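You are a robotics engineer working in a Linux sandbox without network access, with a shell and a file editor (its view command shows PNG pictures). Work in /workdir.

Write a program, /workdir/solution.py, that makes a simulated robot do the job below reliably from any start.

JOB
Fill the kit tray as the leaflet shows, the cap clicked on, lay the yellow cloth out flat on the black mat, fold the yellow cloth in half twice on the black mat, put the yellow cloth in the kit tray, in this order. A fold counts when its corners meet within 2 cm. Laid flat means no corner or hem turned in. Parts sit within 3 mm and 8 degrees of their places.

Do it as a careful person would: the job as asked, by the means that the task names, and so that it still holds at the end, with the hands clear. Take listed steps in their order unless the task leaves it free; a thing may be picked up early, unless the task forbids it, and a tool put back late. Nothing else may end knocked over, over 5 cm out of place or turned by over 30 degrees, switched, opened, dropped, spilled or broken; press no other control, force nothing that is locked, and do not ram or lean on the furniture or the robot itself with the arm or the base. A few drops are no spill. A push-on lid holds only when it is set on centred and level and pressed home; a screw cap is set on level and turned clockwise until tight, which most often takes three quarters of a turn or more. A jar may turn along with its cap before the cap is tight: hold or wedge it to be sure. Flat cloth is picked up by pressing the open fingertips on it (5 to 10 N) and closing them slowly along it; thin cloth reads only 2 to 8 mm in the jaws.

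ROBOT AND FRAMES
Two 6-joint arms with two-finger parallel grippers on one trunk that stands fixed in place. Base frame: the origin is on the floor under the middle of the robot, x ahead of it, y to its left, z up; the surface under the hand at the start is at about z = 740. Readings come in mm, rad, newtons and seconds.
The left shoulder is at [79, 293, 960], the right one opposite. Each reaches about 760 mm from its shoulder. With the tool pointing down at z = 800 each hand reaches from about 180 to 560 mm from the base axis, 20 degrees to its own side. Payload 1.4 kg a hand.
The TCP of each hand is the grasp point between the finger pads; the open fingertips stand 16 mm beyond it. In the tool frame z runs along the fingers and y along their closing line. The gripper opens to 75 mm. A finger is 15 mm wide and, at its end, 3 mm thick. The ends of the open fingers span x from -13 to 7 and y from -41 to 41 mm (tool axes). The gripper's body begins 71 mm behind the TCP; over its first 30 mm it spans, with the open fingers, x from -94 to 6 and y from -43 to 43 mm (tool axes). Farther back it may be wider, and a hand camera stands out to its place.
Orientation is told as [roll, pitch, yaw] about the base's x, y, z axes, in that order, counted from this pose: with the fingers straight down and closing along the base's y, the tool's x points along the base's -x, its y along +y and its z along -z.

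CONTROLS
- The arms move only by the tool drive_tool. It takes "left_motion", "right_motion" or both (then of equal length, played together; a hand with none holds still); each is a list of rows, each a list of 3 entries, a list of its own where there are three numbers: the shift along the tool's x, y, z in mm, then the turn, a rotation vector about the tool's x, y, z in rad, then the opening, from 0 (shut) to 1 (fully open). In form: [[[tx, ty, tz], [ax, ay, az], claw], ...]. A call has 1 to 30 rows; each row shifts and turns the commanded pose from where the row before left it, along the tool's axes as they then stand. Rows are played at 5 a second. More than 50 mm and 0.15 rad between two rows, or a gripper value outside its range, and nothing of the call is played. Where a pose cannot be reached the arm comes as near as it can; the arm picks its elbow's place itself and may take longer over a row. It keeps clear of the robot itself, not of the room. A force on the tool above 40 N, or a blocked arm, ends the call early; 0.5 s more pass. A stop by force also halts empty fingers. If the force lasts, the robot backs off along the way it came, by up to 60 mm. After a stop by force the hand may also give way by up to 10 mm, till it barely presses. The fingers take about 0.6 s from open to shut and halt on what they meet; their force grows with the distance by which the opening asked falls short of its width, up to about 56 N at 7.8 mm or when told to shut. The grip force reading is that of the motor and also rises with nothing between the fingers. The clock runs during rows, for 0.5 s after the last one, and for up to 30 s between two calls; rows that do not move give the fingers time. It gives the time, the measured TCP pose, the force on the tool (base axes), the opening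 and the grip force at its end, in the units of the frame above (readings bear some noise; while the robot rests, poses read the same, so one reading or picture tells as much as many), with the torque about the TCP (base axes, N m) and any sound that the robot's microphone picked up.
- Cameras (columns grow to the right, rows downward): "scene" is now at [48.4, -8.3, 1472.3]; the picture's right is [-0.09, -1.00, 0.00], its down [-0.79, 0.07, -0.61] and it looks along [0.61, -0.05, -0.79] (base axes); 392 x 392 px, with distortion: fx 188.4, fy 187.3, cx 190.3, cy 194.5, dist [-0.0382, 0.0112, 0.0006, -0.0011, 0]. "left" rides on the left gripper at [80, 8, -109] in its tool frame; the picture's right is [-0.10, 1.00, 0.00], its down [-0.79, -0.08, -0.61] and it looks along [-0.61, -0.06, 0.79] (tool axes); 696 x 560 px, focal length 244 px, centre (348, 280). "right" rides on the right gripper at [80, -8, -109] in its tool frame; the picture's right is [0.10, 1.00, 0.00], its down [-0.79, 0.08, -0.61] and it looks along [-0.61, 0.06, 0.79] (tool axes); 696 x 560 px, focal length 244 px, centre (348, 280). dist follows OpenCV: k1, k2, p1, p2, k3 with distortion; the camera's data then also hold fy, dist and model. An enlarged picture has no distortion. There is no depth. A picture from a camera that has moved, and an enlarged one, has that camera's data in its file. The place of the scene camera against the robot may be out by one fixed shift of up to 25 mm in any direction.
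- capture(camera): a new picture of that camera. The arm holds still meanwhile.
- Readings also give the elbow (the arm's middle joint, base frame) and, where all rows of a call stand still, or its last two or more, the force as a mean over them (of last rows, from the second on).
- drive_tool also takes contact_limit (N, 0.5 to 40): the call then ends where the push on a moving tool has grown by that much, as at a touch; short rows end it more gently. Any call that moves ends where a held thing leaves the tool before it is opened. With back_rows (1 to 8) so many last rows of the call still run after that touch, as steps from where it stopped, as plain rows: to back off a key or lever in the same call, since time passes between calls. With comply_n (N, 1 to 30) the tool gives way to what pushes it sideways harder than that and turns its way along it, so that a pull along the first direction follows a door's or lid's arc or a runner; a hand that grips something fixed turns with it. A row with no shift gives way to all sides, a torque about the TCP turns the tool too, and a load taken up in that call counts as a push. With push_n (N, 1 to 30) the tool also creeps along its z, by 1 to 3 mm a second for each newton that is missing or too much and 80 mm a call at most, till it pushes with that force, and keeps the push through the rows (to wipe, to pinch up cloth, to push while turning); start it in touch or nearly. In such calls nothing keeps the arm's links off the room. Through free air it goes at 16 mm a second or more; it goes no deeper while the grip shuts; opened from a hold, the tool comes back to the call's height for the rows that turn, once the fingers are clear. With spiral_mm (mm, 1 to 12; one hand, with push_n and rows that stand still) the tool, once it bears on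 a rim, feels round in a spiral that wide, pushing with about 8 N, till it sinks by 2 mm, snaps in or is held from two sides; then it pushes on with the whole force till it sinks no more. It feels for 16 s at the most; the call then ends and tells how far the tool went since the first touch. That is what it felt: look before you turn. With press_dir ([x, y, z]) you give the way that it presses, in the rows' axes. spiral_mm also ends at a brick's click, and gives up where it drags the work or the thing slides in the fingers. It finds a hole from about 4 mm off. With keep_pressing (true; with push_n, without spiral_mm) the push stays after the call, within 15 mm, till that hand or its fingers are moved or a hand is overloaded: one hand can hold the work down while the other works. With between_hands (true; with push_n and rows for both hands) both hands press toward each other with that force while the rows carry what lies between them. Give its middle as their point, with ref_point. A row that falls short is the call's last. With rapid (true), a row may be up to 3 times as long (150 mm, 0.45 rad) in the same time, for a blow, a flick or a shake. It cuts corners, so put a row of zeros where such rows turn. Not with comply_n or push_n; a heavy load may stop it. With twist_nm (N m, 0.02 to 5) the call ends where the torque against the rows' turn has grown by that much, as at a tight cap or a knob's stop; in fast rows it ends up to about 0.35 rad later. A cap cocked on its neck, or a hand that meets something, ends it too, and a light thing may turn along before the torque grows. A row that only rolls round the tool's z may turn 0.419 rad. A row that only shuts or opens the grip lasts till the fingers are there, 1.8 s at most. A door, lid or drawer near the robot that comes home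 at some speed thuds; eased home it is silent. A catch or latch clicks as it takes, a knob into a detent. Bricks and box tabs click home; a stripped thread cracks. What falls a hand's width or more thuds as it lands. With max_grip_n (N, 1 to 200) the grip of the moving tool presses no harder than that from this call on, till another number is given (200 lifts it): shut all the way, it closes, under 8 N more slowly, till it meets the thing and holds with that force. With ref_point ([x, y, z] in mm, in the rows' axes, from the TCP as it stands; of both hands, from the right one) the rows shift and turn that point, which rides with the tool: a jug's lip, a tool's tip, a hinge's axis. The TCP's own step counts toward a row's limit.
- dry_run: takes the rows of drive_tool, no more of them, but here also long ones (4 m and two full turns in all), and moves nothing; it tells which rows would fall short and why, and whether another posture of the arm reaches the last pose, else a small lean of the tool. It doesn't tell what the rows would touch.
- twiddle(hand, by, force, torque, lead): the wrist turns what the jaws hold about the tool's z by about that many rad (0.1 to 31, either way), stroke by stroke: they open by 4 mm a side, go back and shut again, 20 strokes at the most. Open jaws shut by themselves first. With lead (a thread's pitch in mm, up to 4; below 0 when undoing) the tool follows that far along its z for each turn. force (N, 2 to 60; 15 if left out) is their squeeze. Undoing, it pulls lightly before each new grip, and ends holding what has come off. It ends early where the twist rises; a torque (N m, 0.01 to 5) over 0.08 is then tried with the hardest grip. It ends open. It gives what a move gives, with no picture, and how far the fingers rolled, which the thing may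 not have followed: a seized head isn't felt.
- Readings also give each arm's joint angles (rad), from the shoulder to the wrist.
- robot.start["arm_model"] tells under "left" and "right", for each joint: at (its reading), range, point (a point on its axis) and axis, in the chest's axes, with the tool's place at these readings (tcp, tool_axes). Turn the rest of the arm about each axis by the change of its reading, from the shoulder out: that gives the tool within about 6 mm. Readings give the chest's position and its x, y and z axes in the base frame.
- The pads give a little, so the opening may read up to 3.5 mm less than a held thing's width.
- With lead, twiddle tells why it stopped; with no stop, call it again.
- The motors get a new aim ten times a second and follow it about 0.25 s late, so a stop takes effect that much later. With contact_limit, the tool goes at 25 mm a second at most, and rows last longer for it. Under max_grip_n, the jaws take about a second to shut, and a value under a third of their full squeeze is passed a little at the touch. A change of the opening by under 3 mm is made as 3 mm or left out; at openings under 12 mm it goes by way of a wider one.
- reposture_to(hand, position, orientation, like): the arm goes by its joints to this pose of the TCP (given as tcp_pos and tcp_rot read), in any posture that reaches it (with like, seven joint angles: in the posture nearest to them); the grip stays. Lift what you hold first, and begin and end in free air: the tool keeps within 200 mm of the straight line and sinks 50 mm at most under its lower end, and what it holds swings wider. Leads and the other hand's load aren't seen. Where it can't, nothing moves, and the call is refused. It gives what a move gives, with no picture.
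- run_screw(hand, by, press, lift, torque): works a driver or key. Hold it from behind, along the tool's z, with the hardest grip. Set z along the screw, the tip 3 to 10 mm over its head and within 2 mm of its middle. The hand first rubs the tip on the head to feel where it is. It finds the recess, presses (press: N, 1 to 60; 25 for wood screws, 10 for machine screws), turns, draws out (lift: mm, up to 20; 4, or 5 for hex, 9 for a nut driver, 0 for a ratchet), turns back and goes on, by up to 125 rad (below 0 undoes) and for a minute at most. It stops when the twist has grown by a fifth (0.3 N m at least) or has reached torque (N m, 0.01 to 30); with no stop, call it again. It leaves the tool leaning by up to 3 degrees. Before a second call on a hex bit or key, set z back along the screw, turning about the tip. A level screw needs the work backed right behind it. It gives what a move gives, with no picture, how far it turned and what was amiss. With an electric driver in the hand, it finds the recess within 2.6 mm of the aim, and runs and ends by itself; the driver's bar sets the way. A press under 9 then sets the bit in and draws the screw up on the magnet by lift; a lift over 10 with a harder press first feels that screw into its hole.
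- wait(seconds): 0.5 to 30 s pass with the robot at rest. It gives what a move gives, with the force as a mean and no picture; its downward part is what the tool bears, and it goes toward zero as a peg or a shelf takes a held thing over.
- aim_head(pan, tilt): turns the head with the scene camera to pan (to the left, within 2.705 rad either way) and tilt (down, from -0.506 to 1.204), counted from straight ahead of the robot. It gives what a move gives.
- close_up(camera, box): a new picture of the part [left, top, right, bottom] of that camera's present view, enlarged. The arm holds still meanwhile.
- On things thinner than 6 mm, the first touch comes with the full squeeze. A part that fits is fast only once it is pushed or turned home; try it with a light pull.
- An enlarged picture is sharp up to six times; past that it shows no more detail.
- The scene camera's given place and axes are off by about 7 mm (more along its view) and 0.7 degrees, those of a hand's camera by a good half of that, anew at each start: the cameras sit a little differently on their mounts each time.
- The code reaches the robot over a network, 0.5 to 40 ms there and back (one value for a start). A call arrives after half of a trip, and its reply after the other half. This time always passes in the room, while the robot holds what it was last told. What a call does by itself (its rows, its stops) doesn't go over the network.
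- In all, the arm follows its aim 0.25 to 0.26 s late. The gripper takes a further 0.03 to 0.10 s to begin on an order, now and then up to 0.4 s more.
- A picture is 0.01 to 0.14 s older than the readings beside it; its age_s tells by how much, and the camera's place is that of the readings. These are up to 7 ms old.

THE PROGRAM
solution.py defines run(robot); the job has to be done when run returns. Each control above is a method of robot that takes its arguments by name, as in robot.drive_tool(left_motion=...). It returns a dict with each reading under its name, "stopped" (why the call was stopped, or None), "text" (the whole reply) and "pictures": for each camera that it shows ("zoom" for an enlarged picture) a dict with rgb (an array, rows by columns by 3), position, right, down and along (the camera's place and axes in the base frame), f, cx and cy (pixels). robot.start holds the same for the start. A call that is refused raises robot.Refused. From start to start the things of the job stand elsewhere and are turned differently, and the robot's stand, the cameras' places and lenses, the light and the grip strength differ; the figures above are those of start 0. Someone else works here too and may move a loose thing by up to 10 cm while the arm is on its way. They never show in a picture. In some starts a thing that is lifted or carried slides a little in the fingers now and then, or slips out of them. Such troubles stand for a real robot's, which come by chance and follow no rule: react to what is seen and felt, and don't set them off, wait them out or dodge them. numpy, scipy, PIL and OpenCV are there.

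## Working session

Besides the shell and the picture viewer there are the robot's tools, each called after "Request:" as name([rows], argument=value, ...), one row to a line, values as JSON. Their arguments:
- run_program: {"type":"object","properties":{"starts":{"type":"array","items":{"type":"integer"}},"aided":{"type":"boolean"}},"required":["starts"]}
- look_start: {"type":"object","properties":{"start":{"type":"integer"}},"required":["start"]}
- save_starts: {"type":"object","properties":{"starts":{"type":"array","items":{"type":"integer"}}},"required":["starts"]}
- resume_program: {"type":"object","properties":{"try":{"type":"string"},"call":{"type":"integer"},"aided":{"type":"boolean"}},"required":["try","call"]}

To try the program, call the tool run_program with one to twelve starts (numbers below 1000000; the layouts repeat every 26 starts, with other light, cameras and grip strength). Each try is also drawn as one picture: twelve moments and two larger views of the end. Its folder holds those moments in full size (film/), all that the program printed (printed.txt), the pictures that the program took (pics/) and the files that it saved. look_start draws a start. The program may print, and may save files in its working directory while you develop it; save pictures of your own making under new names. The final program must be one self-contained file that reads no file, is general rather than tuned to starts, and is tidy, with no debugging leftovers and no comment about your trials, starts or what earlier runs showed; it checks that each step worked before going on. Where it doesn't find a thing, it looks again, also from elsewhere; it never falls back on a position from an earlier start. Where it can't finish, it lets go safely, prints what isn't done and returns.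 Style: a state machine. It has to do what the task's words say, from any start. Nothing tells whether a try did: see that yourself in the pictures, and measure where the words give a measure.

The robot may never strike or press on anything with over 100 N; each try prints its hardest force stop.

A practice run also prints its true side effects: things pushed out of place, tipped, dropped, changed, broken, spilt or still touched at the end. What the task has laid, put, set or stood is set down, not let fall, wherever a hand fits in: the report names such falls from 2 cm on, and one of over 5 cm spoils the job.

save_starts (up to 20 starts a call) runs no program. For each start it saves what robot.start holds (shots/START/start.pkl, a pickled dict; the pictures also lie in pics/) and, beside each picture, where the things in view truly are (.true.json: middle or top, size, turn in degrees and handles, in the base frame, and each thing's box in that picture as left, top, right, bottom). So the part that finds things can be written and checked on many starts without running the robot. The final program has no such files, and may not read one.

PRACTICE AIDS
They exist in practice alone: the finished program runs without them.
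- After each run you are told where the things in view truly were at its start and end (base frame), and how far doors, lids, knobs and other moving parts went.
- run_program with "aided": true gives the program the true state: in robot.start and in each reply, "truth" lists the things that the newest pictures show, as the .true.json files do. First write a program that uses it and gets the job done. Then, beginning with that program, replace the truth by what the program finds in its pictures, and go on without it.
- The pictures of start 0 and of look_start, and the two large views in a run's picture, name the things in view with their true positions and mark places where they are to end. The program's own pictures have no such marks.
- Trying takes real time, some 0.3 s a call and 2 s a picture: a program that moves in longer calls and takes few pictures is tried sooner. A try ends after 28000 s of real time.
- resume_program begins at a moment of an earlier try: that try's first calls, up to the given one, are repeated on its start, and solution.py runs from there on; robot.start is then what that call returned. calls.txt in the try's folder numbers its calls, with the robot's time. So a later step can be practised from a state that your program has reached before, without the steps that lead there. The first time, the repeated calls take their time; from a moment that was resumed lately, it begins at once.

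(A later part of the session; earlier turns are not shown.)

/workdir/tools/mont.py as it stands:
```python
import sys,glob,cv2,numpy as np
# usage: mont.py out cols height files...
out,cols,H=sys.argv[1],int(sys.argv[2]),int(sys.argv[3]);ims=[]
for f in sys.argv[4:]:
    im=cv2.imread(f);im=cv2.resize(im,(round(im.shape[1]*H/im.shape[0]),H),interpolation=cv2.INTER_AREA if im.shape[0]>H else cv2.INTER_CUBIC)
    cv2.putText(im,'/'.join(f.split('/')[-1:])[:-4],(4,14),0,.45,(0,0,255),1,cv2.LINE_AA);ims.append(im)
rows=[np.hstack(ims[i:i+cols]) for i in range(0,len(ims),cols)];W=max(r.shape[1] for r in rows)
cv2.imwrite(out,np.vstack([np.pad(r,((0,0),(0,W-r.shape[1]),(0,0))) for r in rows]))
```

```bash
cd /workdir; grep -A12 "cap insert" runs/132_start72/log.txt | head -30; cat dev/c0.py dev/c4.py dev/c5.py dev/c6.py dev/c2.py
```

```text
cap insert left tilt 0.6 [640. 302. 810.]
   sight cap None
TROUBLE the cap was not picked up
STATE survey 201.9 11
STATE fill 202.6 12
cap insert left tilt 0.6 [639. 301. 810.]
   sight cap None
TROUBLE the cap was not picked up
STATE survey 219.9 13
STATE fill 220.7 13
cap insert left tilt 0.6 [639. 301. 810.]
   sight cap [3.3 0.1 0.2]
   gap 23.6 miss [ 1.7  0.4 -0.2]
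   in hand [-2.  -0.2  0.1] [ 0.  -1.4 -0. ] [np.float64(0.96), np.float64(0.93)]
   spray [3.  2.9 2.2] [ 0.2 -0. ] 0.77
   spray [2.  2.8 1.3] [ 0.2 -0.2] 0.79
   lined up 4 [ 0.2 -0.4] height 9.9
   dipped 13.0 [-1.1  0.2 -0.8] [-14.9  -0.2  -0.7]
      true [-3. -1.] 88.0 3 [593.0, 204.0] -89.0
   lined up 2 [0.3 0.4] height 8.1
   dipped 16.0 [ 1.7  0.1 -7.6] [4.8 0.9 2. ]
      true [1. 0.] 71.0 3 [593.0, 204.0] -89.0
   in 1.2 [-1.4 -0.7  1.8] 0
class X:
    def __init__(s, robot, state):
        robot = Spy(robot); s.robot = robot; s.rig, s.d = load_state(robot, state); s.rig.heard(robot.start)
        s.H = ClothHands(s.rig)
        s.T = robot.capture(camera='scene')['truth']; s.W = truth_frame(s.rig, s.T); s.n = 0
    def snap(s, name, pts=None):
        rig = s.rig
        v = rig.scene_view(at(rig.mat.world([[-170,-190],[-170,330],[230,-190],[230,330]])) if pts is None else pts)
        s.n += 1; cv2.imwrite(f's{s.n:02d}_{name}.png', v.rgb[..., ::-1].astype(np.uint8))
        return s.cloth(name)
    def cloth(s, name=''):
        c = thing(s.robot.capture(camera='scene')['truth'], 'yellow cloth')
        if c is None: log(name, 'no cloth'); return
        C = s.W(c['own_corners']); s.C = C
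        log(name, np.round(C).astype(int).tolist(), 'top', c['top_z'], 'open', c['lies_open'])
        return C
    def hsnap(s, arm, name):
        v = s.rig.hand_view(arm); s.n += 1; cv2.imwrite(f's{s.n:02d}_{name}.png', v.rgb[..., ::-1].astype(np.uint8))
    def tcp(s, tip, R): return np.asarray(tip) - R @ [-3, 0, TIP] + UP * 10 * abs(R[2, 0])
    def over(s, arm, xy, R, h, claw=None):
        q = arm.reach((s.tcp(at(xy, h), R), R)); assert q is not None, 'unreachable'
        s.rig.swing({arm: q}, claws=None if claw is None else {arm: claw})
    def cap_away(s):
        rig = s.rig; a = rig.right; p = s.W(thing(s.T, 'spray cap')['centre'])[:2]; R = hand_axes(heading(p - a.base), .2)
        s.over(a, p, R, 130); rig.line(a, (at(p, 45), R)); rig.settle(a); rig.line(a, (at(p, 21), R), step=10); rig.settle(a)
        rig.grip({a: 0}, 6, max_grip_n=15); log('cap gap', a.gap); rig.shift(a, UP * 100)
        p = rig.mat.world([-60, -300]); R = hand_axes(0, .2); s.over(a, p, R, 100); rig.line(a, (at(p, 21), R), step=10); rig.grip({a: .6}, 4, max_grip_n=200); rig.shift(a, UP * 120); rig.park(a)
class Y(X):
    def __init__(s, robot):
        robot = Spy(robot); s.robot = robot; s.rig = rig = Rig(robot); s.H = ClothHands(rig); s.n = 0
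        rig.park(*rig.arms); rig.locate_mat(); s.views = []
        for arm in rig.arms:
            rig.locate_fingers(arm); s.views += rig.calibrate(arm); rig.park(arm)
        s.T = robot.capture(camera='scene')['truth']; s.W = truth_frame(rig, s.T)
def clear_parts(x):
    rig = x.rig; M = rig.mat; l, r = rig.arms
    spots = {r: [M.world([f, k]) for k in (-340, -270) for f in (60, -20, -100)], l: [M.world([f, k]) for k in (330, 260) for f in (170, 90)]}
    P = [(n, h) for n, h in (('swab tube', 45), ('dust brush', 40), ('screen spray', 45), ('spray cap', 21)) if thing(x.T, n)]
    for name, h in sorted(P, key=lambda p: M.local(x.W(thing(x.T, p[0])['centre']))[0]):
        t = thing(x.robot.capture(camera='scene')['truth'], name) or thing(x.T, name); p = x.W(t['centre'])[:2]
        for a, tilt in itertools.product((r, l), np.arange(0, 1.0, .1)):
            R = hand_axes(heading(p - a.base), tilt)
            to = [k for k, s in enumerate(spots[a]) for R2 in [hand_axes(heading(s - a.base), tilt)] if all(rig.allows(a, at(s, k), R2) for k in (h, 130))]
            if to and all(rig.allows(a, at(p, k), R) for k in (h, 130)): break
        else: log('left standing', name); continue
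        to = spots[a].pop(to[0]); rig.park(rig.other(a))
        rig.swing({a: a.reach((at(p, 130), R))}, claws={a: .8}); rig.line(a, (at(p, h + 25), R), (at(p, h), R))
        rig.grip({a: 0}, 6, max_grip_n=15); rig.line(a, (at(p, 130), R))
        R = hand_axes(heading(to - a.base), tilt); rig.swing({a: a.reach((at(to, 130), R))}); rig.line(a, (at(to, h + 15), R)); rig.line(a, (at(to, h + 4 * (a is l)), R), step=5); rig.grip({a: .6}, 4, max_grip_n=200); rig.line(a, (at(to, 130), R))
    rig.park(l, r)
def can(x, arm, tip):
    try: x.H.carry_axes(arm, tip, 0., np.eye(3)); return True
    except Trouble: return False
def lay(x, width, shift, height=300):
    rig = x.rig; l, r = rig.arms; H = x.H; M = rig.mat
    line = H.tip(l)[:2] - H.tip(r)[:2]; turn = wrap(M.yaw + np.pi / 2 - heading(line))
    P = lambda f, h: {a: at(M.world([f, shift + a.side * width / 2]), h) for a in (l, r)}
    path = lambda *ps: {a: [p[a] for p in ps] for a in (l, r)}
    start = next(f for f in range(210, -100, -10) if all(can(x, a, p) for a, p in P(f, height).items()))
    end = next(f for f in range(-115, 0, 5) if all(can(x, a, p) for a, p in P(f, 5).items()))
    H.carry({a: [H.tip(a) + UP * 50, P(min(start, 60), height)[a], P(start, height)[a]] for a in (l, r)}, turn); log('  up', start, end, l.gap, r.gap); x.cloth('  hang')
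    H.carry(path(P(start - 15, 250), P(end + 50, 30), P(end, 5)))
    H.let_go(l, r); rig.park(l, r)
def drag(x, arm, xy):
    rig = x.rig; H = x.H; M = rig.mat
    two(x, *((xy, None) if arm is rig.left else (None, xy)))
    if not H.holds(arm): H.let_go(arm); rig.park(arm); return
    far = next(k for k in range(-240, 100, 10) if can(x, arm, at(M.world([0, k * arm.side]), 340)))
    P = lambda k, h: at(M.world([0, k * arm.side]), h)
    H.carry({arm: [H.tip(arm) + UP * 80, at(H.tip(arm) * .7 + .3 * P(0, 0), 280), P(max(far, 0), 340), P(far, 340)]}); log('  far', far); x.cloth('  hang')
    H.carry({arm: [P(far + 20, 300), P(far + 310, 30), P(max(far + 350, 170), 6)]})
    H.let_go(arm); rig.park(arm)
def choose(x, o, cs, trail):
    rig = x.rig; l, r = rig.arms; best = []; reach = (o @ trail).max()
    for a, b in itertools.permutations(cs, 2):
        d = b.xy - a.xy; e = unit(d); n = left_of(e); side = (o - a.xy) @ n
        if not 140 < norm(d) < 262 or side.min() < -45: continue
        score = .4 * (a.trueness + b.trueness) + min(norm(d), 248) / 100 + side.min() / 60 + sum(np.exp(((c.xy @ trail) - reach) / 70) for c in (a, b)) * .5
        best.append((score, a, b))
    for score, a, b in sorted(best, key=lambda t: -t[0]):
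        pa, pb = a.xy + a.inward * 25, b.xy + b.inward * 25
        for pa, pb in sorted(((pa, pb), (pb, pa)), key=lambda p: -p[0][1]):
            if x.H.plan({l: pa, r: pb}): log('pair', round(score, 2), a.xy, b.xy, norm(a.xy - b.xy).round()); return pa, pb
def flatten(x):
    rig = x.rig; l, r = rig.arms; H = x.H; M = rig.mat
    shift = np.clip(M.local([M.xy[0], 0])[1] * .2, -25, 25)
    o, cs, C = look(x, 'start', at(M.world([[-200, 100], [-200, 480], [150, 100], [150, 480]])))
    c = max((c for c in cs if M.local(c.xy)[0] < 5 and H.plan({l: c.xy + c.inward * 25})), key=lambda c: c.trueness)
    drag(x, l, c.xy + c.inward * 25); trail = -M.axes[1]
    for k in range(6):
        o, cs, C = look(x, 'op%d' % k)
        if area(o) > 60500: return C
        pair = choose(x, o, cs, trail)
        if pair is None:
            c = max(cs, key=lambda c: c.xy @ trail); arm = min(rig.arms, key=lambda a: norm(a.base - c.xy)); drag(x, arm, c.xy + c.inward * 25); trail = -M.axes[1] * arm.side; continue
        pa, pb = pair; two(x, pa, pb)
        if not H.holds(l, r): H.let_go(l, r); rig.park(l, r); continue
        lay(x, norm(pa - pb) - 15, shift); trail = M.axes[0]
    else: look(x, 'end')
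def run(robot):
    t = time.time(); x = Y(robot); clear_parts(x); save_state(x.rig, 'state.pkl'); log('cleared at call', x.robot.n, time.time() - t)
    flatten(x); log(time.time() - t)
def tp(x, spots, closings=None, opening=50, push=8):
    plan = x.H.plan(spots, closings); log('plan', plan and (round(plan[0], 2), np.array([w[1] for w in plan[1].values()])))
    ok = x.H.pinch(spots, plan[1], push, opening); log('pinch', ok, [(a.gap, (a.pose[0] - a.goal[0]).round(1)) for a in spots]); return ok
def cin(C, i, d=30):
    return C[i, :2] + d * unit(C[:, :2].mean(0) - C[i, :2])
def lay2(x, width, shift=0, height=300, opening=50, snap=False):
    rig = x.rig; l, r = rig.arms; H = x.H; M = rig.mat
    line = H.tip(l)[:2] - H.tip(r)[:2]; turn = wrap(M.yaw + np.pi / 2 - heading(line))
    P = lambda f, h: {a: at(M.world([f, shift + a.side * width / 2]), h) for a in (l, r)}
    path = lambda *ps: {a: [p[a] for p in ps] for a in (l, r)}
    start = next(f for f in range(210, -100, -10) if all(can(x, a, p) for a, p in P(f, height).items()))
    end = next(f for f in range(-115, 0, 5) if all(can(x, a, p) for a, p in P(f, 5).items()))
    H.carry({a: [H.tip(a) + UP * 50, P(min(start, 60), height)[a], P(start, height)[a]] for a in (l, r)}, turn); log('  up', start, end, l.gap, r.gap, [(a.pose[0] - a.goal[0]).round(1) for a in (l, r)]); x.cloth('  hang')
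    if snap: x.snap('hang', np.vstack([at(M.world([start, -200]), 0), at(M.world([start, 200]), 400)]))
    H.carry(path(P(start - 15, 250), P(end + 50, 30), P(end, 5)))
    H.let_go(l, r, opening=opening); rig.park(l, r)
def edge_pinch(x, C, i, j, opening=36, mode=.5, edge=7, push=8):
    """i: left hand's corner. mode 0: closing across the edge, .5 bisector, 1 along"""
    rig = x.rig; l, r = rig.arms; e = unit(C[i, :2] - C[j, :2]); n = left_of(e); n = n * np.sign(n @ (C[:, :2].mean(0) - C[i, :2]))
    spots, cl = {}, {}
    for a, k, s in ((l, i, -1), (r, j, 1)):
        d = n * np.cos(mode * np.pi / 2) + s * e * np.sin(mode * np.pi / 2)
        spots[a] = C[k, :2] + (n + s * e) * edge + d * opening / 2; cl[a] = d
    ok = tp(x, spots, cl, opening, push)
    log('  closing off', [round(float(np.degrees(np.arcsin(towards(x.H.yaw[a]) @ cl[a])))) for a in (l, r)])
    return ok, n, norm(spots[l] - spots[r]) - opening * np.sin(mode * np.pi / 2)
def lay3(x, width, sense, shift=0, height=300, opening=36, stop=110):
    rig = x.rig; l, r = rig.arms; H = x.H; M = rig.mat
    line = H.tip(l)[:2] - H.tip(r)[:2]; turn = wrap(M.yaw + np.pi / 2 - heading(line))
    P = lambda f, h: {a: at(M.world([f * sense, shift + a.side * width / 2]), h) for a in (l, r)}
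    path = lambda *ps: {a: [p[a] for p in ps] for a in (l, r)}
    start = next(f for f in range(-220, 100, 10) if all(can(x, a, p) for h in (height, height - 60) for a, p in P(f, h).items()))
    H.carry({a: [H.tip(a) + UP * 50, P(0, height)[a], P(start, height)[a]] for a in (l, r)}, turn); log('  up', start, l.gap, r.gap, [(a.pose[0] - a.goal[0]).round(1) for a in (l, r)]); x.cloth('  hang')
    H.carry(path(P(start + 10, 245), P(stop - 50, 35), P(stop, 5))); x.cloth('  laid')
    H.let_go(l, r, opening=opening); rig.park(l, r)
def trial(x, a, p, R, opening, push, rows=8):
    rig = x.rig
    pose = lambda h: (tcp_for(at(p, h), R), R)
    rig.swing({a: rig.joint_path(a, [pose(30)])[0]}, claws={a: opening / 75})
    rig.line(a, pose(16), pose(2), step=7); z0 = a.pose[0][2] - a.goal[0][2]
    touch = a.aim; pressed = a.aim + a.give(-UP * push)
    rig.play({a: np.linspace(touch, pressed, 4)[1:]}); P1 = a.pose; f1 = a.force[2]
    rig.play({a: [pressed] * rows}, {a: np.linspace(opening, 0, rows + 1)[1:] / 75}); P2 = a.pose; g = a.gap
    rig.play({a: [pressed] * 6 + [touch]}, {a: np.r_[np.linspace(0, opening, 7)[1:], opening] / 75})
    rig.line(a, pose(25))
    t = pose(0)
    return g, 'z0 %.1f f %.0f' % (z0, f1), 'pressed', ((P1[0] - t[0]) @ R).round(1), 'roll %.1f' % np.degrees(rotvec(R.T @ P1[1])[0]), 'closed', ((P2[0] - t[0]) @ R).round(1), 'roll %.1f' % np.degrees(rotvec(R.T @ P2[1])[0])
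def smooth_release(x, outs, opening=50, push=4):
    rig = x.rig; H = x.H; paths = {}; claws = {}
    for a, out in outs.items():
        R = a.goal[1]; p = H.tip(a)[:2]; y = unit(R[:2, 1]); y = y * np.sign(y @ out)
        qs = rig.joint_path(a, [(tcp_for(at(p + y * s, 2), R), R) for s in np.r_[0, 0, np.linspace(0, opening / 2, 7)]])
        paths[a] = [q + a.give(-UP * push) * k for q, k in zip(qs, [.5] + [1] * 8)] + [qs[-1]]; claws[a] = np.r_[0, 0, np.linspace(0, opening, 7), opening] / 75
    rig.play(paths, claws)
    H.carry({a: [H.tip(a) + UP * 70] for a in outs})
def lay3(x, width, sense, shift=0, height=300, opening=50, stop=75):
    rig = x.rig; l, r = rig.arms; H = x.H; M = rig.mat
    line = H.tip(l)[:2] - H.tip(r)[:2]; turn = wrap(M.yaw + np.pi / 2 - heading(line))
    P = lambda f, h: {a: at(M.world([f * sense, shift + a.side * width / 2]), h) for a in (l, r)}
    path = lambda *ps: {a: [p[a] for p in ps] for a in (l, r)}
    start = next(f for f in range(-220, 100, 10) if all(can(x, a, p) for h in (height, height - 80) for a, p in P(f, h).items()))
    H.carry({a: [H.tip(a) + UP * 50, P(0, height)[a], P(start, height)[a]] for a in (l, r)}, turn); log('  up', start, l.gap, r.gap, [(a.pose[0] - a.goal[0]).round(1) for a in (l, r)]); x.cloth('  hang')
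    H.carry(path(P(start + 10, 220), P(stop - 50, 35), P(stop, 5))); x.cloth('  laid')
    smooth_release(x, {a: M.axes[0] * sense + M.axes[1] * a.side for a in (l, r)}, opening); rig.park(l, r)
def can2(x, tips, turn=0):
    w = walls(tips)
    return all((x.H.carry_axes(a, p, turn, w[a])[1] < 1.5).any() for a, p in tips.items())
def lay3(x, width, sense, shift=0, height=280, opening=50, stop=75):
    rig = x.rig; l, r = rig.arms; H = x.H; M = rig.mat
    line = H.tip(l)[:2] - H.tip(r)[:2]; turn = wrap(M.yaw + np.pi / 2 - heading(line))
    P = lambda f, h: {a: at(M.world([f * sense, shift + a.side * width / 2]), h) for a in (l, r)}
    path = lambda *ps: {a: [p[a] for p in ps] for a in (l, r)}
    start = next(f for f in range(-220, 100, 10) if min(p[0] for p in P(f, 0).values()) > 225 and all(can2(x, P(f, h), turn) for h in (height, height - 80)))
    H.carry({a: [H.tip(a) + UP * 50, P(0, height)[a], P(start, height)[a]] for a in (l, r)}, turn); log('  up', start, l.gap, r.gap, [(a.pose[0] - a.goal[0]).round(1) for a in (l, r)]); x.cloth('  hang')
    H.carry(path(P(start + 10, 200), P(stop - 40, 30), P(stop, 5)), level=True); x.cloth('  laid')
    smooth_release(x, {a: M.axes[0] * sense + M.axes[1] * a.side for a in (l, r)}, opening); rig.park(l, r)
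def tip_axes(x, a, pts, wall, along=None):
    """one hand orientation for touching all pts with shut fingers"""
    turn, tilt = grid(np.arange(-1.6, 1.61, .1), np.arange(0, 1.05, .1)); yaw = heading(np.mean(pts, 0) - a.base) + turn; R = hand_axes(yaw, tilt)
    good = np.all([x.rig.allows(a, tcp_for(at(p, h), R), R, .15, wall=wall) for p in pts for h in (0, 45)], 0)
    cost = .3 * tilt + .1 * turn ** 2 + (0 if along is None else .4 * (towards(yaw) @ along) ** 2)
    return R[good][cost[good].argmin()] if good.any() else None
def wipe(x, pin, p, a, s, e, force=3, hold=8):
    rig = x.rig; w = walls({pin: p, a: s}); d = unit(e - s)
    Rp = tip_axes(x, pin, [p], w[pin]); Ra = tip_axes(x, a, [s, e], w[a], d)
    if Rp is None or Ra is None: log('no wipe', Rp is None, Ra is None); return
    pose = lambda q, R, h: (tcp_for(at(q, h), R), R)
    rig.swing({pin: rig.joint_path(pin, [pose(p, Rp, 45)])[0], a: rig.joint_path(a, [pose(s, Ra, 45)])[0]}, claws={pin: 0, a: 0})
    rig.move({pin: [pose(p, Rp, 15), pose(p, Rp, 2)], a: [pose(s, Ra, 15), pose(s, Ra, 2)]}, step=12)
    t = pin.aim; rig.play({pin: np.linspace(t, t + pin.give(-UP * hold), 3)[1:], a: np.linspace(a.aim, a.aim + a.give(-UP * force), 3)[1:]})
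    qs = rig.joint_path(a, [pose(q, Ra, 2) for q in np.linspace(s, e, int(norm(e - s) / 12) + 2)]); path = []
    for q in qs: a.aim, keep = q, a.aim; path.append(q + a.give(-UP * force)); a.aim = keep
    rig.play({a: path}); log('wipe end', (a.pose[0] - pose(e, Ra, 0)[0]).round(1), a.force, (pin.pose[0] - pose(p, Rp, 0)[0]).round(1))
    rig.play({pin: [t], a: [qs[-1]]})
    rig.move({pin: [pose(p, Rp, 45)], a: [pose(e, Ra, 45)]})
def press_q(a, q, f):
    return q + a.give(q, -UP * f)
    keep, a.aim = a.aim, q; r = q + a.give(-UP * f); a.aim = keep; return r
def slide_jaws(x, moves, push, rows=7):
    """moves: arm -> (from xy, to xy, R, gap0, gap1)"""
    rig = x.rig; paths, claws = {}, {}
    for a, (p, e, R, g0, g1) in moves.items():
        paths[a] = [press_q(a, q, push) for q in rig.joint_path(a, [(tcp_for(at(s, 2), R), R) for s in np.linspace(p, e, rows + 1)])]
        claws[a] = np.linspace(g0, g1, rows + 1) / 75
    return rig.play(paths, claws)
def corner_pinch(x, A, B, centre, opening=42, so=8, edge=10):
    rig = x.rig; l, r = rig.arms; H = x.H; e = unit(A[:2] - B[:2]); n = left_of(e); n = n * np.sign(n @ (centre - A[:2]))
    inward = {l: -e, r: e}; spots = {a: c[:2] + inward[a] * (so + opening / 2) + n * edge for a, c in ((l, A), (r, B))}
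    plan = H.plan({a: spots[a] + inward[a] * opening / 2 for a in spots}, inward); log('plan', plan and (round(plan[0], 2), np.array([w[1] for w in plan[1].values()])))
    ok = H.pinch(spots, plan[1], 6, opening, inward); log('pinch', ok, l.gap, r.gap, 'span', norm(H.tip(l) - H.tip(r)).round()); return ok
def shake(x, d, n=3, amp=50):
    rig = x.rig; rows = {}
    for a in rig.arms:
        v = (d * amp) @ a.command[1]; rows[a.name + '_motion'] = [[(v * k).tolist(), [0, 0, 0], 0] for k in [1] + [-2, 2] * n + [-1]]
    rep = rig.heard(x.robot.drive_tool(rapid=True, **rows)); log('shake', rep['stopped'], [a.gap for a in rig.arms])
def lay4(x, width, sense, shift=0, height=300, opening=42, stop=115, shaking=None):
    rig = x.rig; l, r = rig.arms; H = x.H; M = rig.mat
    line = H.tip(l)[:2] - H.tip(r)[:2]; turn = wrap(M.yaw + np.pi / 2 - heading(line))
    P = lambda f, h: {a: at(M.world([f * sense, shift + a.side * width / 2]), h) for a in (l, r)}
    path = lambda *ps: {a: [p[a] for p in ps] for a in (l, r)}
    start = next(f for f in range(-220, 100, 10) if min(p[0] for p in P(f, 0).values()) > 225 and all(can2(x, P(f, h), turn) for h in (height, height - 80)))
    H.carry({a: [H.tip(a) + UP * 50, P(0, height)[a]] for a in (l, r)}, turn); x.cloth('  hang')
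    if shaking is not None:
        for d in shaking: shake(x, np.array(d, float)); x.cloth('  shaken')
    H.carry(path(P(start, height), P(start + 10, 240), P(stop - 50, 40), P(stop, 15)), level=True); log('start', start); x.cloth('  laid')
    H.spread({a: M.axes[1] * a.side for a in (l, r)}, opening); rig.park(l, r)
def fold1(x, C, opening=44, end=0):
    rig = x.rig; l, r = rig.arms; H = x.H; M = rig.mat
    L = M.local(C); near = np.argsort(L[:, 0])[:2]; order = np.argsort(L[:, 1]); ml, mr = C[order[2:], :2].mean(0), C[order[:2], :2].mean(0); e = unit(ml - mr); n = -left_of(e)
    spots = {l: ml - e * 12, r: mr + e * 12}
    plan = H.plan(spots, {l: n, r: n}); log('plan', plan and (round(plan[0], 2), np.array([w[1] for w in plan[1].values()])))
    H.approach(spots, plan[1], opening); ok = H.pinch(spots, opening); log('pinch', ok, l.gap, r.gap)
    if not ok: return
    width = norm(spots[l] - spots[r]) - 2; turn = wrap(M.yaw + np.pi / 2 - heading(e))
    P = lambda f, h: {a: at(M.world([f, a.side * width / 2]), h) for a in (l, r)}
    path = lambda *ps: {a: [p[a] for p in ps] for a in (l, r)}
    H.carry({a: [H.tip(a) + UP * 130, P(end + 170, 140)[a]] for a in (l, r)}, turn); x.cloth('  hang'); x.hsnap(l, 'hang')
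    H.carry(path(P(end + 150, 105), P(end + 50, 30), P(end, 6)), trail=M.axes[0]); x.cloth('  laid'); log([a.goal[1].round(2) for a in (l, r)]); x.hsnap(l, 'laid')
    rig.grip({l: .2, r: .2}, 3)
    rig.move({a: [(a.goal[0] - a.goal[1][:, 2] * 25, a.goal[1]), (a.goal[0] - a.goal[1][:, 2] * 25 + UP * 50, a.goal[1])] for a in (l, r)}, step=10); rig.park(l, r)
def corner_pinch(x, A, B, centre, opening=42):
    rig = x.rig; l, r = rig.arms; H = x.H; e = unit(A[:2] - B[:2]); n = left_of(e); n = n * np.sign(n @ (centre - A[:2]))
    inward = {l: -e, r: e}; spots = {a: c[:2] + inward[a] * (9 + opening / 2) + n * 9 for a, c in ((l, A), (r, B))}
    plan = H.plan(spots, inward); log('plan', plan and (round(plan[0], 2), np.array([w[1] for w in plan[1].values()])))
    H.approach(spots, plan[1], opening)
    ok = H.take(l, spots[l], unit(e - n), opening); log('  l', ok, l.gap, (H.tip(l)[:2] - spots[l]).round())
    if not ok: return
    ok = H.take(r, spots[r] + e * 15, unit(-e - n), opening, l); log('  r', ok, r.gap, (H.tip(r)[:2] - spots[r]).round(), 'span', norm(H.tip(l) - H.tip(r)).round(), list(H.bite.values())); return ok
def withdraw(x, *arms):
    rig = x.rig; rig.grip(dict.fromkeys(arms, .25), 3)
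    rig.move({a: [(a.goal[0] - a.goal[1][:, 2] * 30, a.goal[1]), (a.goal[0] - a.goal[1][:, 2] * 30 + UP * 50, a.goal[1])] for a in arms}, step=10); rig.park(*arms)
def fold2(x, C, a, back=58, opening=56, push=8, sense=1):
    rig = x.rig; H = x.H; M = rig.mat
    order = np.argsort(M.local(C)[:, 1]); e = unit(C[order[2:], :2].mean(0) - C[order[:2], :2].mean(0)); p = C[:, :2].mean(0) + left_of(e) * back
    plan = H.plan({a: p}, {a: e}); H.approach({a: p}, plan[1], opening); H.pinch({a: p}, opening, push); log('pinch', a.gap, H.yaw[a])
    P = lambda k, h: at(p + e * k * sense, h)
    H.carry({a: [P(0, 135), P(-100, 135)]}); x.cloth('  hang'); x.hsnap(a, 'hang')
    H.carry({a: [P(-80, 100), P(20, 30), P(65, 8)]}, trail=-e * sense); x.cloth('  laid'); x.hsnap(a, 'laid'); log(a.goal[1][:, 2])
    withdraw(x, a)
def fold2(x, C, a, back=58, opening=56, push=8, sense=1):
    rig = x.rig; H = x.H; M = rig.mat
    order = np.argsort(M.local(C)[:, 1]); e = unit(C[order[2:], :2].mean(0) - C[order[:2], :2].mean(0)); p = C[:, :2].mean(0) + left_of(e) * back
    plan = H.plan({a: p}, {a: e}); H.approach({a: p}, plan[1], opening); H.pinch({a: p}, opening, push); log('pinch', a.gap, H.yaw[a], a.goal[1][:, 2])
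    P = lambda k, h: at(p + e * k * sense, h)
    H.carry({a: [P(0, 135), P(-100, 135)]}, trail=e * 0); x.cloth('  hang'); x.hsnap(a, 'hang'); log(a.goal[1][:, 2])
    H.carry({a: [P(-80, 100), P(20, 30), P(65, 8)]}, trail=-e * sense); x.cloth('  laid'); x.hsnap(a, 'laid'); log(a.goal[1][:, 2])
    withdraw(x, a)
def hlook(x, a, xy, name, h=110, box=None):
    rig = x.rig; H = x.H
    plan = H.plan({a: xy}); R = plan[1][a][2]
    rig.swing({a: rig.joint_path(a, [(tcp_for(at(xy - towards(plan[1][a][1]) * 30, h), R), R)])[0]}, claws={a: 1})
    v = rig.hand_view(a, box or [198, 60, 498, 300]); x.n += 1
    C = x.C; im = v.rgb[..., ::-1].astype(np.uint8).copy()
    for i, c in enumerate(C): cv2.putText(im, str(i), tuple(int(k) for k in v.project(c)), 0, .4, (255, 0, 0), 1, cv2.LINE_AA)
    cv2.imwrite(f's{x.n:02d}_{name}.png', im)
def look(x, name, pts=None):
    rig = x.rig; M = rig.mat
    v = rig.scene_view(at(M.world(box_corners(MAT_HALF + 10))) if pts is None else pts); o = cloth_outline(v)
    C = x.cloth(name); S = Sheet(o)
    x.n += 1; pickle.dump(dict(view=vdump(v), C=C, mat=(M.xy, M.yaw)), open(f'd{x.n:02d}.pkl', 'wb'))
    im = v.rgb[..., ::-1].astype(np.uint8).copy()
    for i, c in enumerate(C): cv2.circle(im, tuple(int(k) for k in v.project(c)), 4, (255, 0, 0), 1)
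    cv2.imwrite(f's{x.n:02d}_{name}.png', im); log('  area', round(S.area), 'sides', S.sides.round(), 'diag', S.diagonals.round(), 'true diag', norm(C[:2] - C[2:]).round(), 'call', x.robot.n); return S, C
def square(x, S, gain=1.0):
    rig = x.rig; l, r = rig.arms; H = x.H; M = rig.mat
    i = S.diagonals.argmin(); ends = sorted(S.corners[[i, i + 2]], key=lambda p: -p[1]); d = unit(ends[0] - ends[1]); pull = np.ptp(S.diagonals) / 4 * gain
    ok = H.rub({a: (p - d * a.side * 28, p - d * a.side * (28 - pull)) for a, p in zip((l, r), ends)}, 5); log('pull', pull, ok); rig.park(l, r)
def mism(x, C, u):
    v = left_of(u); D = norm(C[:, None] - C[None]); 
    log('   rel', [(round(float((c[:2] - C[:, :2].mean(0)) @ u)), round(float((c[:2] - C[:, :2].mean(0)) @ v)), round(float(c[2] - 740))) for c in C], 'near', np.sort(D + np.eye(4) * 999, 1)[:, 0].round(), 'max', D.max().round())
def foldA(x, S, u, end, opening=44, inset=12, trail=True):
    """u: wished laying direction; end: where the fold edge's middle ends"""
    rig = x.rig; l, r = rig.arms; H = x.H; M = rig.mat
    mids = S.corners + S.edges / 2; i = np.abs(unit(S.edges[:2]) @ u).argmax(); ml, mr = sorted(mids[[i, i + 2]], key=lambda p: -p[1]); e = unit(ml - mr); n = -left_of(e)
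    spots = {l: ml - e * inset, r: mr + e * inset}
    plan = H.plan(spots, {l: n, r: n}); log('plan', plan and (round(plan[0], 2), np.array([w[1] for w in plan[1].values()]), heading(n)))
    H.approach(spots, plan[1], opening); ok = H.pinch(spots, opening); log('pinch', ok, l.gap, r.gap, [(H.touch(a) - spots[a]).round(1) for a in spots])
    if not ok: return
    width = norm(spots[l] - spots[r]) - 2; v = left_of(u) * np.sign(left_of(u) @ e); turn = wrap(heading(v) - heading(e))
    P = lambda f, h: {a: at(end - u * f + v * a.side * width / 2, h) for a in (l, r)}
    path = lambda *ps: {a: [p[a] for p in ps] for a in (l, r)}
    H.carry({a: [H.tip(a) + UP * 130, P(165, 140)[a]] for a in (l, r)}, turn); mism(x, x.cloth('  hang'), u)
    H.carry(path(P(150, 105), P(50, 30), P(0, 6)), trail=-u if trail else u * 0); mism(x, x.cloth('  laid'), u); log([a.goal[1][:, 2].round(2) for a in (l, r)])
    withdraw(x, l, r)
def foldB(x, S, a, sense=-1, opening=75, push=8, back=0):
    rig = x.rig; H = x.H; M = rig.mat
    i = S.sides[:2].argmax(); e = unit(S.edges[i] - S.edges[i + 2]); e = e * np.sign(e[1]); p = S.centre + left_of(e) * back
    plan = H.plan({a: p}, {a: e}); H.approach({a: p}, plan[1], opening); H.pinch({a: p}, opening, push); log('pinch', a.gap, H.yaw[a], a.goal[1][:, 2])
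    P = lambda k, h: at(p + e * k * sense, h); u = e * sense
    H.carry({a: [P(0, 125), P(-90, 125)]}, trail=e * 0); mism(x, x.cloth('  hang'), u); x.hsnap(a, 'hang')
    H.carry({a: [P(-75, 90), P(20, 30), P(65, 8)]}, trail=-u); mism(x, x.cloth('  laid'), u); x.hsnap(a, 'laid')
    withdraw(x, a); return u
def pat(x, a, p, d, slide=0, push=5):
    H = x.H; plan = H.plan({a: p}, {a: left_of(d)}, .5); H.approach({a: p - d * slide}, plan[1], 0)
    H.hover({a: p - d * slide}, 18); x.rig.settle(a, within=2.5); H.hover({a: p}, 2, step=5); H.slide({a: (p, p)}, push, rows=2); H.hover({a: p}, 4); H.hover({a: p}, 50)
def turn_cloth(x, spots, centre, to, turn):
    H = x.H; n = int(max(abs(turn) / .09, norm(to - centre) / 12)) + 2; sh = np.linspace(0, 1, n)
    tracks = {a: np.array([centre + (to - centre) * s + rot_z(turn * s)[:2, :2] @ (p - centre) * (1 + .02 * min(4 * s, 1)) for s in sh]) for a, p in spots.items()}
    plan = H.shove_plan(tracks, turn); log('shove', plan and plan[0]); H.shove(tracks, plan[1])
def nextp():
    L = open('/workdir/dev/queue.txt').read().strip().split('\n'); open('/workdir/dev/queue.txt', 'w').write('\n'.join(L[1:])); log('PARAMS', L[0]); return eval('dict(' + L[0] + ')')
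def foldB(x, S, a, sense=-1, opening=75, push=8, back=0):
    rig = x.rig; H = x.H; M = rig.mat
    i = S.sides[:2].argmax(); e = unit(S.edges[i] - S.edges[i + 2]); e = e * np.sign(e[1]); p = S.centre + left_of(e) * back
    plan = H.plan({a: p}, {a: e}); H.approach({a: p}, plan[1], opening); H.pinch({a: p}, opening, push); log('pinch', a.gap)
    P = lambda k, h: at(p + e * k * sense, h); u = e * sense
    H.carry({a: [P(0, 125), P(-110, 125)]}, trail=e * 0); mism(x, x.cloth('  hang'), u)
    H.carry({a: [P(-50, 85), P(35, 28), P(70, 8)]}, trail=-u)
    withdraw(x, a); return u
def hem_pinch(x, a, hem, n, g, push=6, out=10):
    rig = x.rig; H = x.H; op = g + out; p0 = hem + n * (g - op / 2); p1 = hem + n * g
    plan = H.plan({a: p0}, {a: n}); H.approach({a: p0}, plan[1], op); H.hover({a: p0}, 16); rig.settle(a, within=2); H.hover({a: p0}, 2, step=6)
    H.slide({a: (p0, p0)}, push, rows=2)
    if not H.slide({a: (p0, p1)}, push, (op, 0)): rig.sync(a); H.slide({a: (p1, p1)}, push, (0, 0), 4)
    log('pinched', a.gap, (H.touch(a) - p1).round(1)); H.hover({a: p1}, 8, claws={a: 0}); return p1
def foldC(x, S, a, g=30, side=12, top=90):
    rig = x.rig; H = x.H; M = rig.mat
    L = M.local(S.corners); far = np.argsort(L[:, 0])[2:]; cr, cl = sorted(S.corners[far], key=lambda p: p[1]); n = unit(cl - cr); b = left_of(n)
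    p = hem_pinch(x, a, cr + b * side, n, g); C = x.cloth('pinch'); log('corner from tip', (C[:2] - H.tip(a)).round().tolist())
    q = cl + b * side + n * -2
    P = lambda s, h: at(p + (q - p) * s, h)
    H.carry({a: [P(.08, 45), P(.25, top)]}, trail=n * 0); C = x.cloth('up'); log('corner from tip', (C[:2] - H.tip(a)).round().tolist()); x.hsnap(a, 'up')
    H.carry({a: [P(.5, top), P(.8, top * .6), P(1, 16)]}, trail=n); C = x.cloth('over'); log('corner from tip', (C[:2] - H.tip(a)).round().tolist(), a.goal[1][:, 2]); x.hsnap(a, 'over')
    withdraw(x, a); return n
@guard
def run(robot):
    x = X(robot, '/workdir/runs/009_start14/state.pkl'); P = nextp(); globals()[P.pop('f')](x, **P)
```

```bash
cd /workdir; ls runs/028_start*/s*.png | wc -l; ls runs/028_start0 runs/028_start1 | tr '\n' ' '; python3 tools/mont.py view/a.png 7 220 $(for s in 0 1 8 13 22; do ls runs/028_start$s/s[0-9]*.png | head -7; done); for s in 0 1 8 13 22; do ls runs/028_start$s/s[0-9]*.png | wc -l; done
```

```text
17
runs/028_start0: calls.txt d01.pkl d02.pkl film film.png log.txt pics printed.txt s01_start.png s02_op0.png solution.py spy.txt state.pkl  runs/028_start1: calls.txt d01.pkl d02.pkl d03.pkl d04.pkl d05.pkl film film.png log.txt pics printed.txt s01_start.png s02_op0.png s03_op1.png s04_op2.png s05_op3.png solution.py spy.txt state.pkl 2
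5
0
8
2ls: cannot access 'runs/028_start8/s[0-9]*.png': No such file or directory
ls: cannot access 'runs/028_start8/s[0-9]*.png': No such file or directory
```

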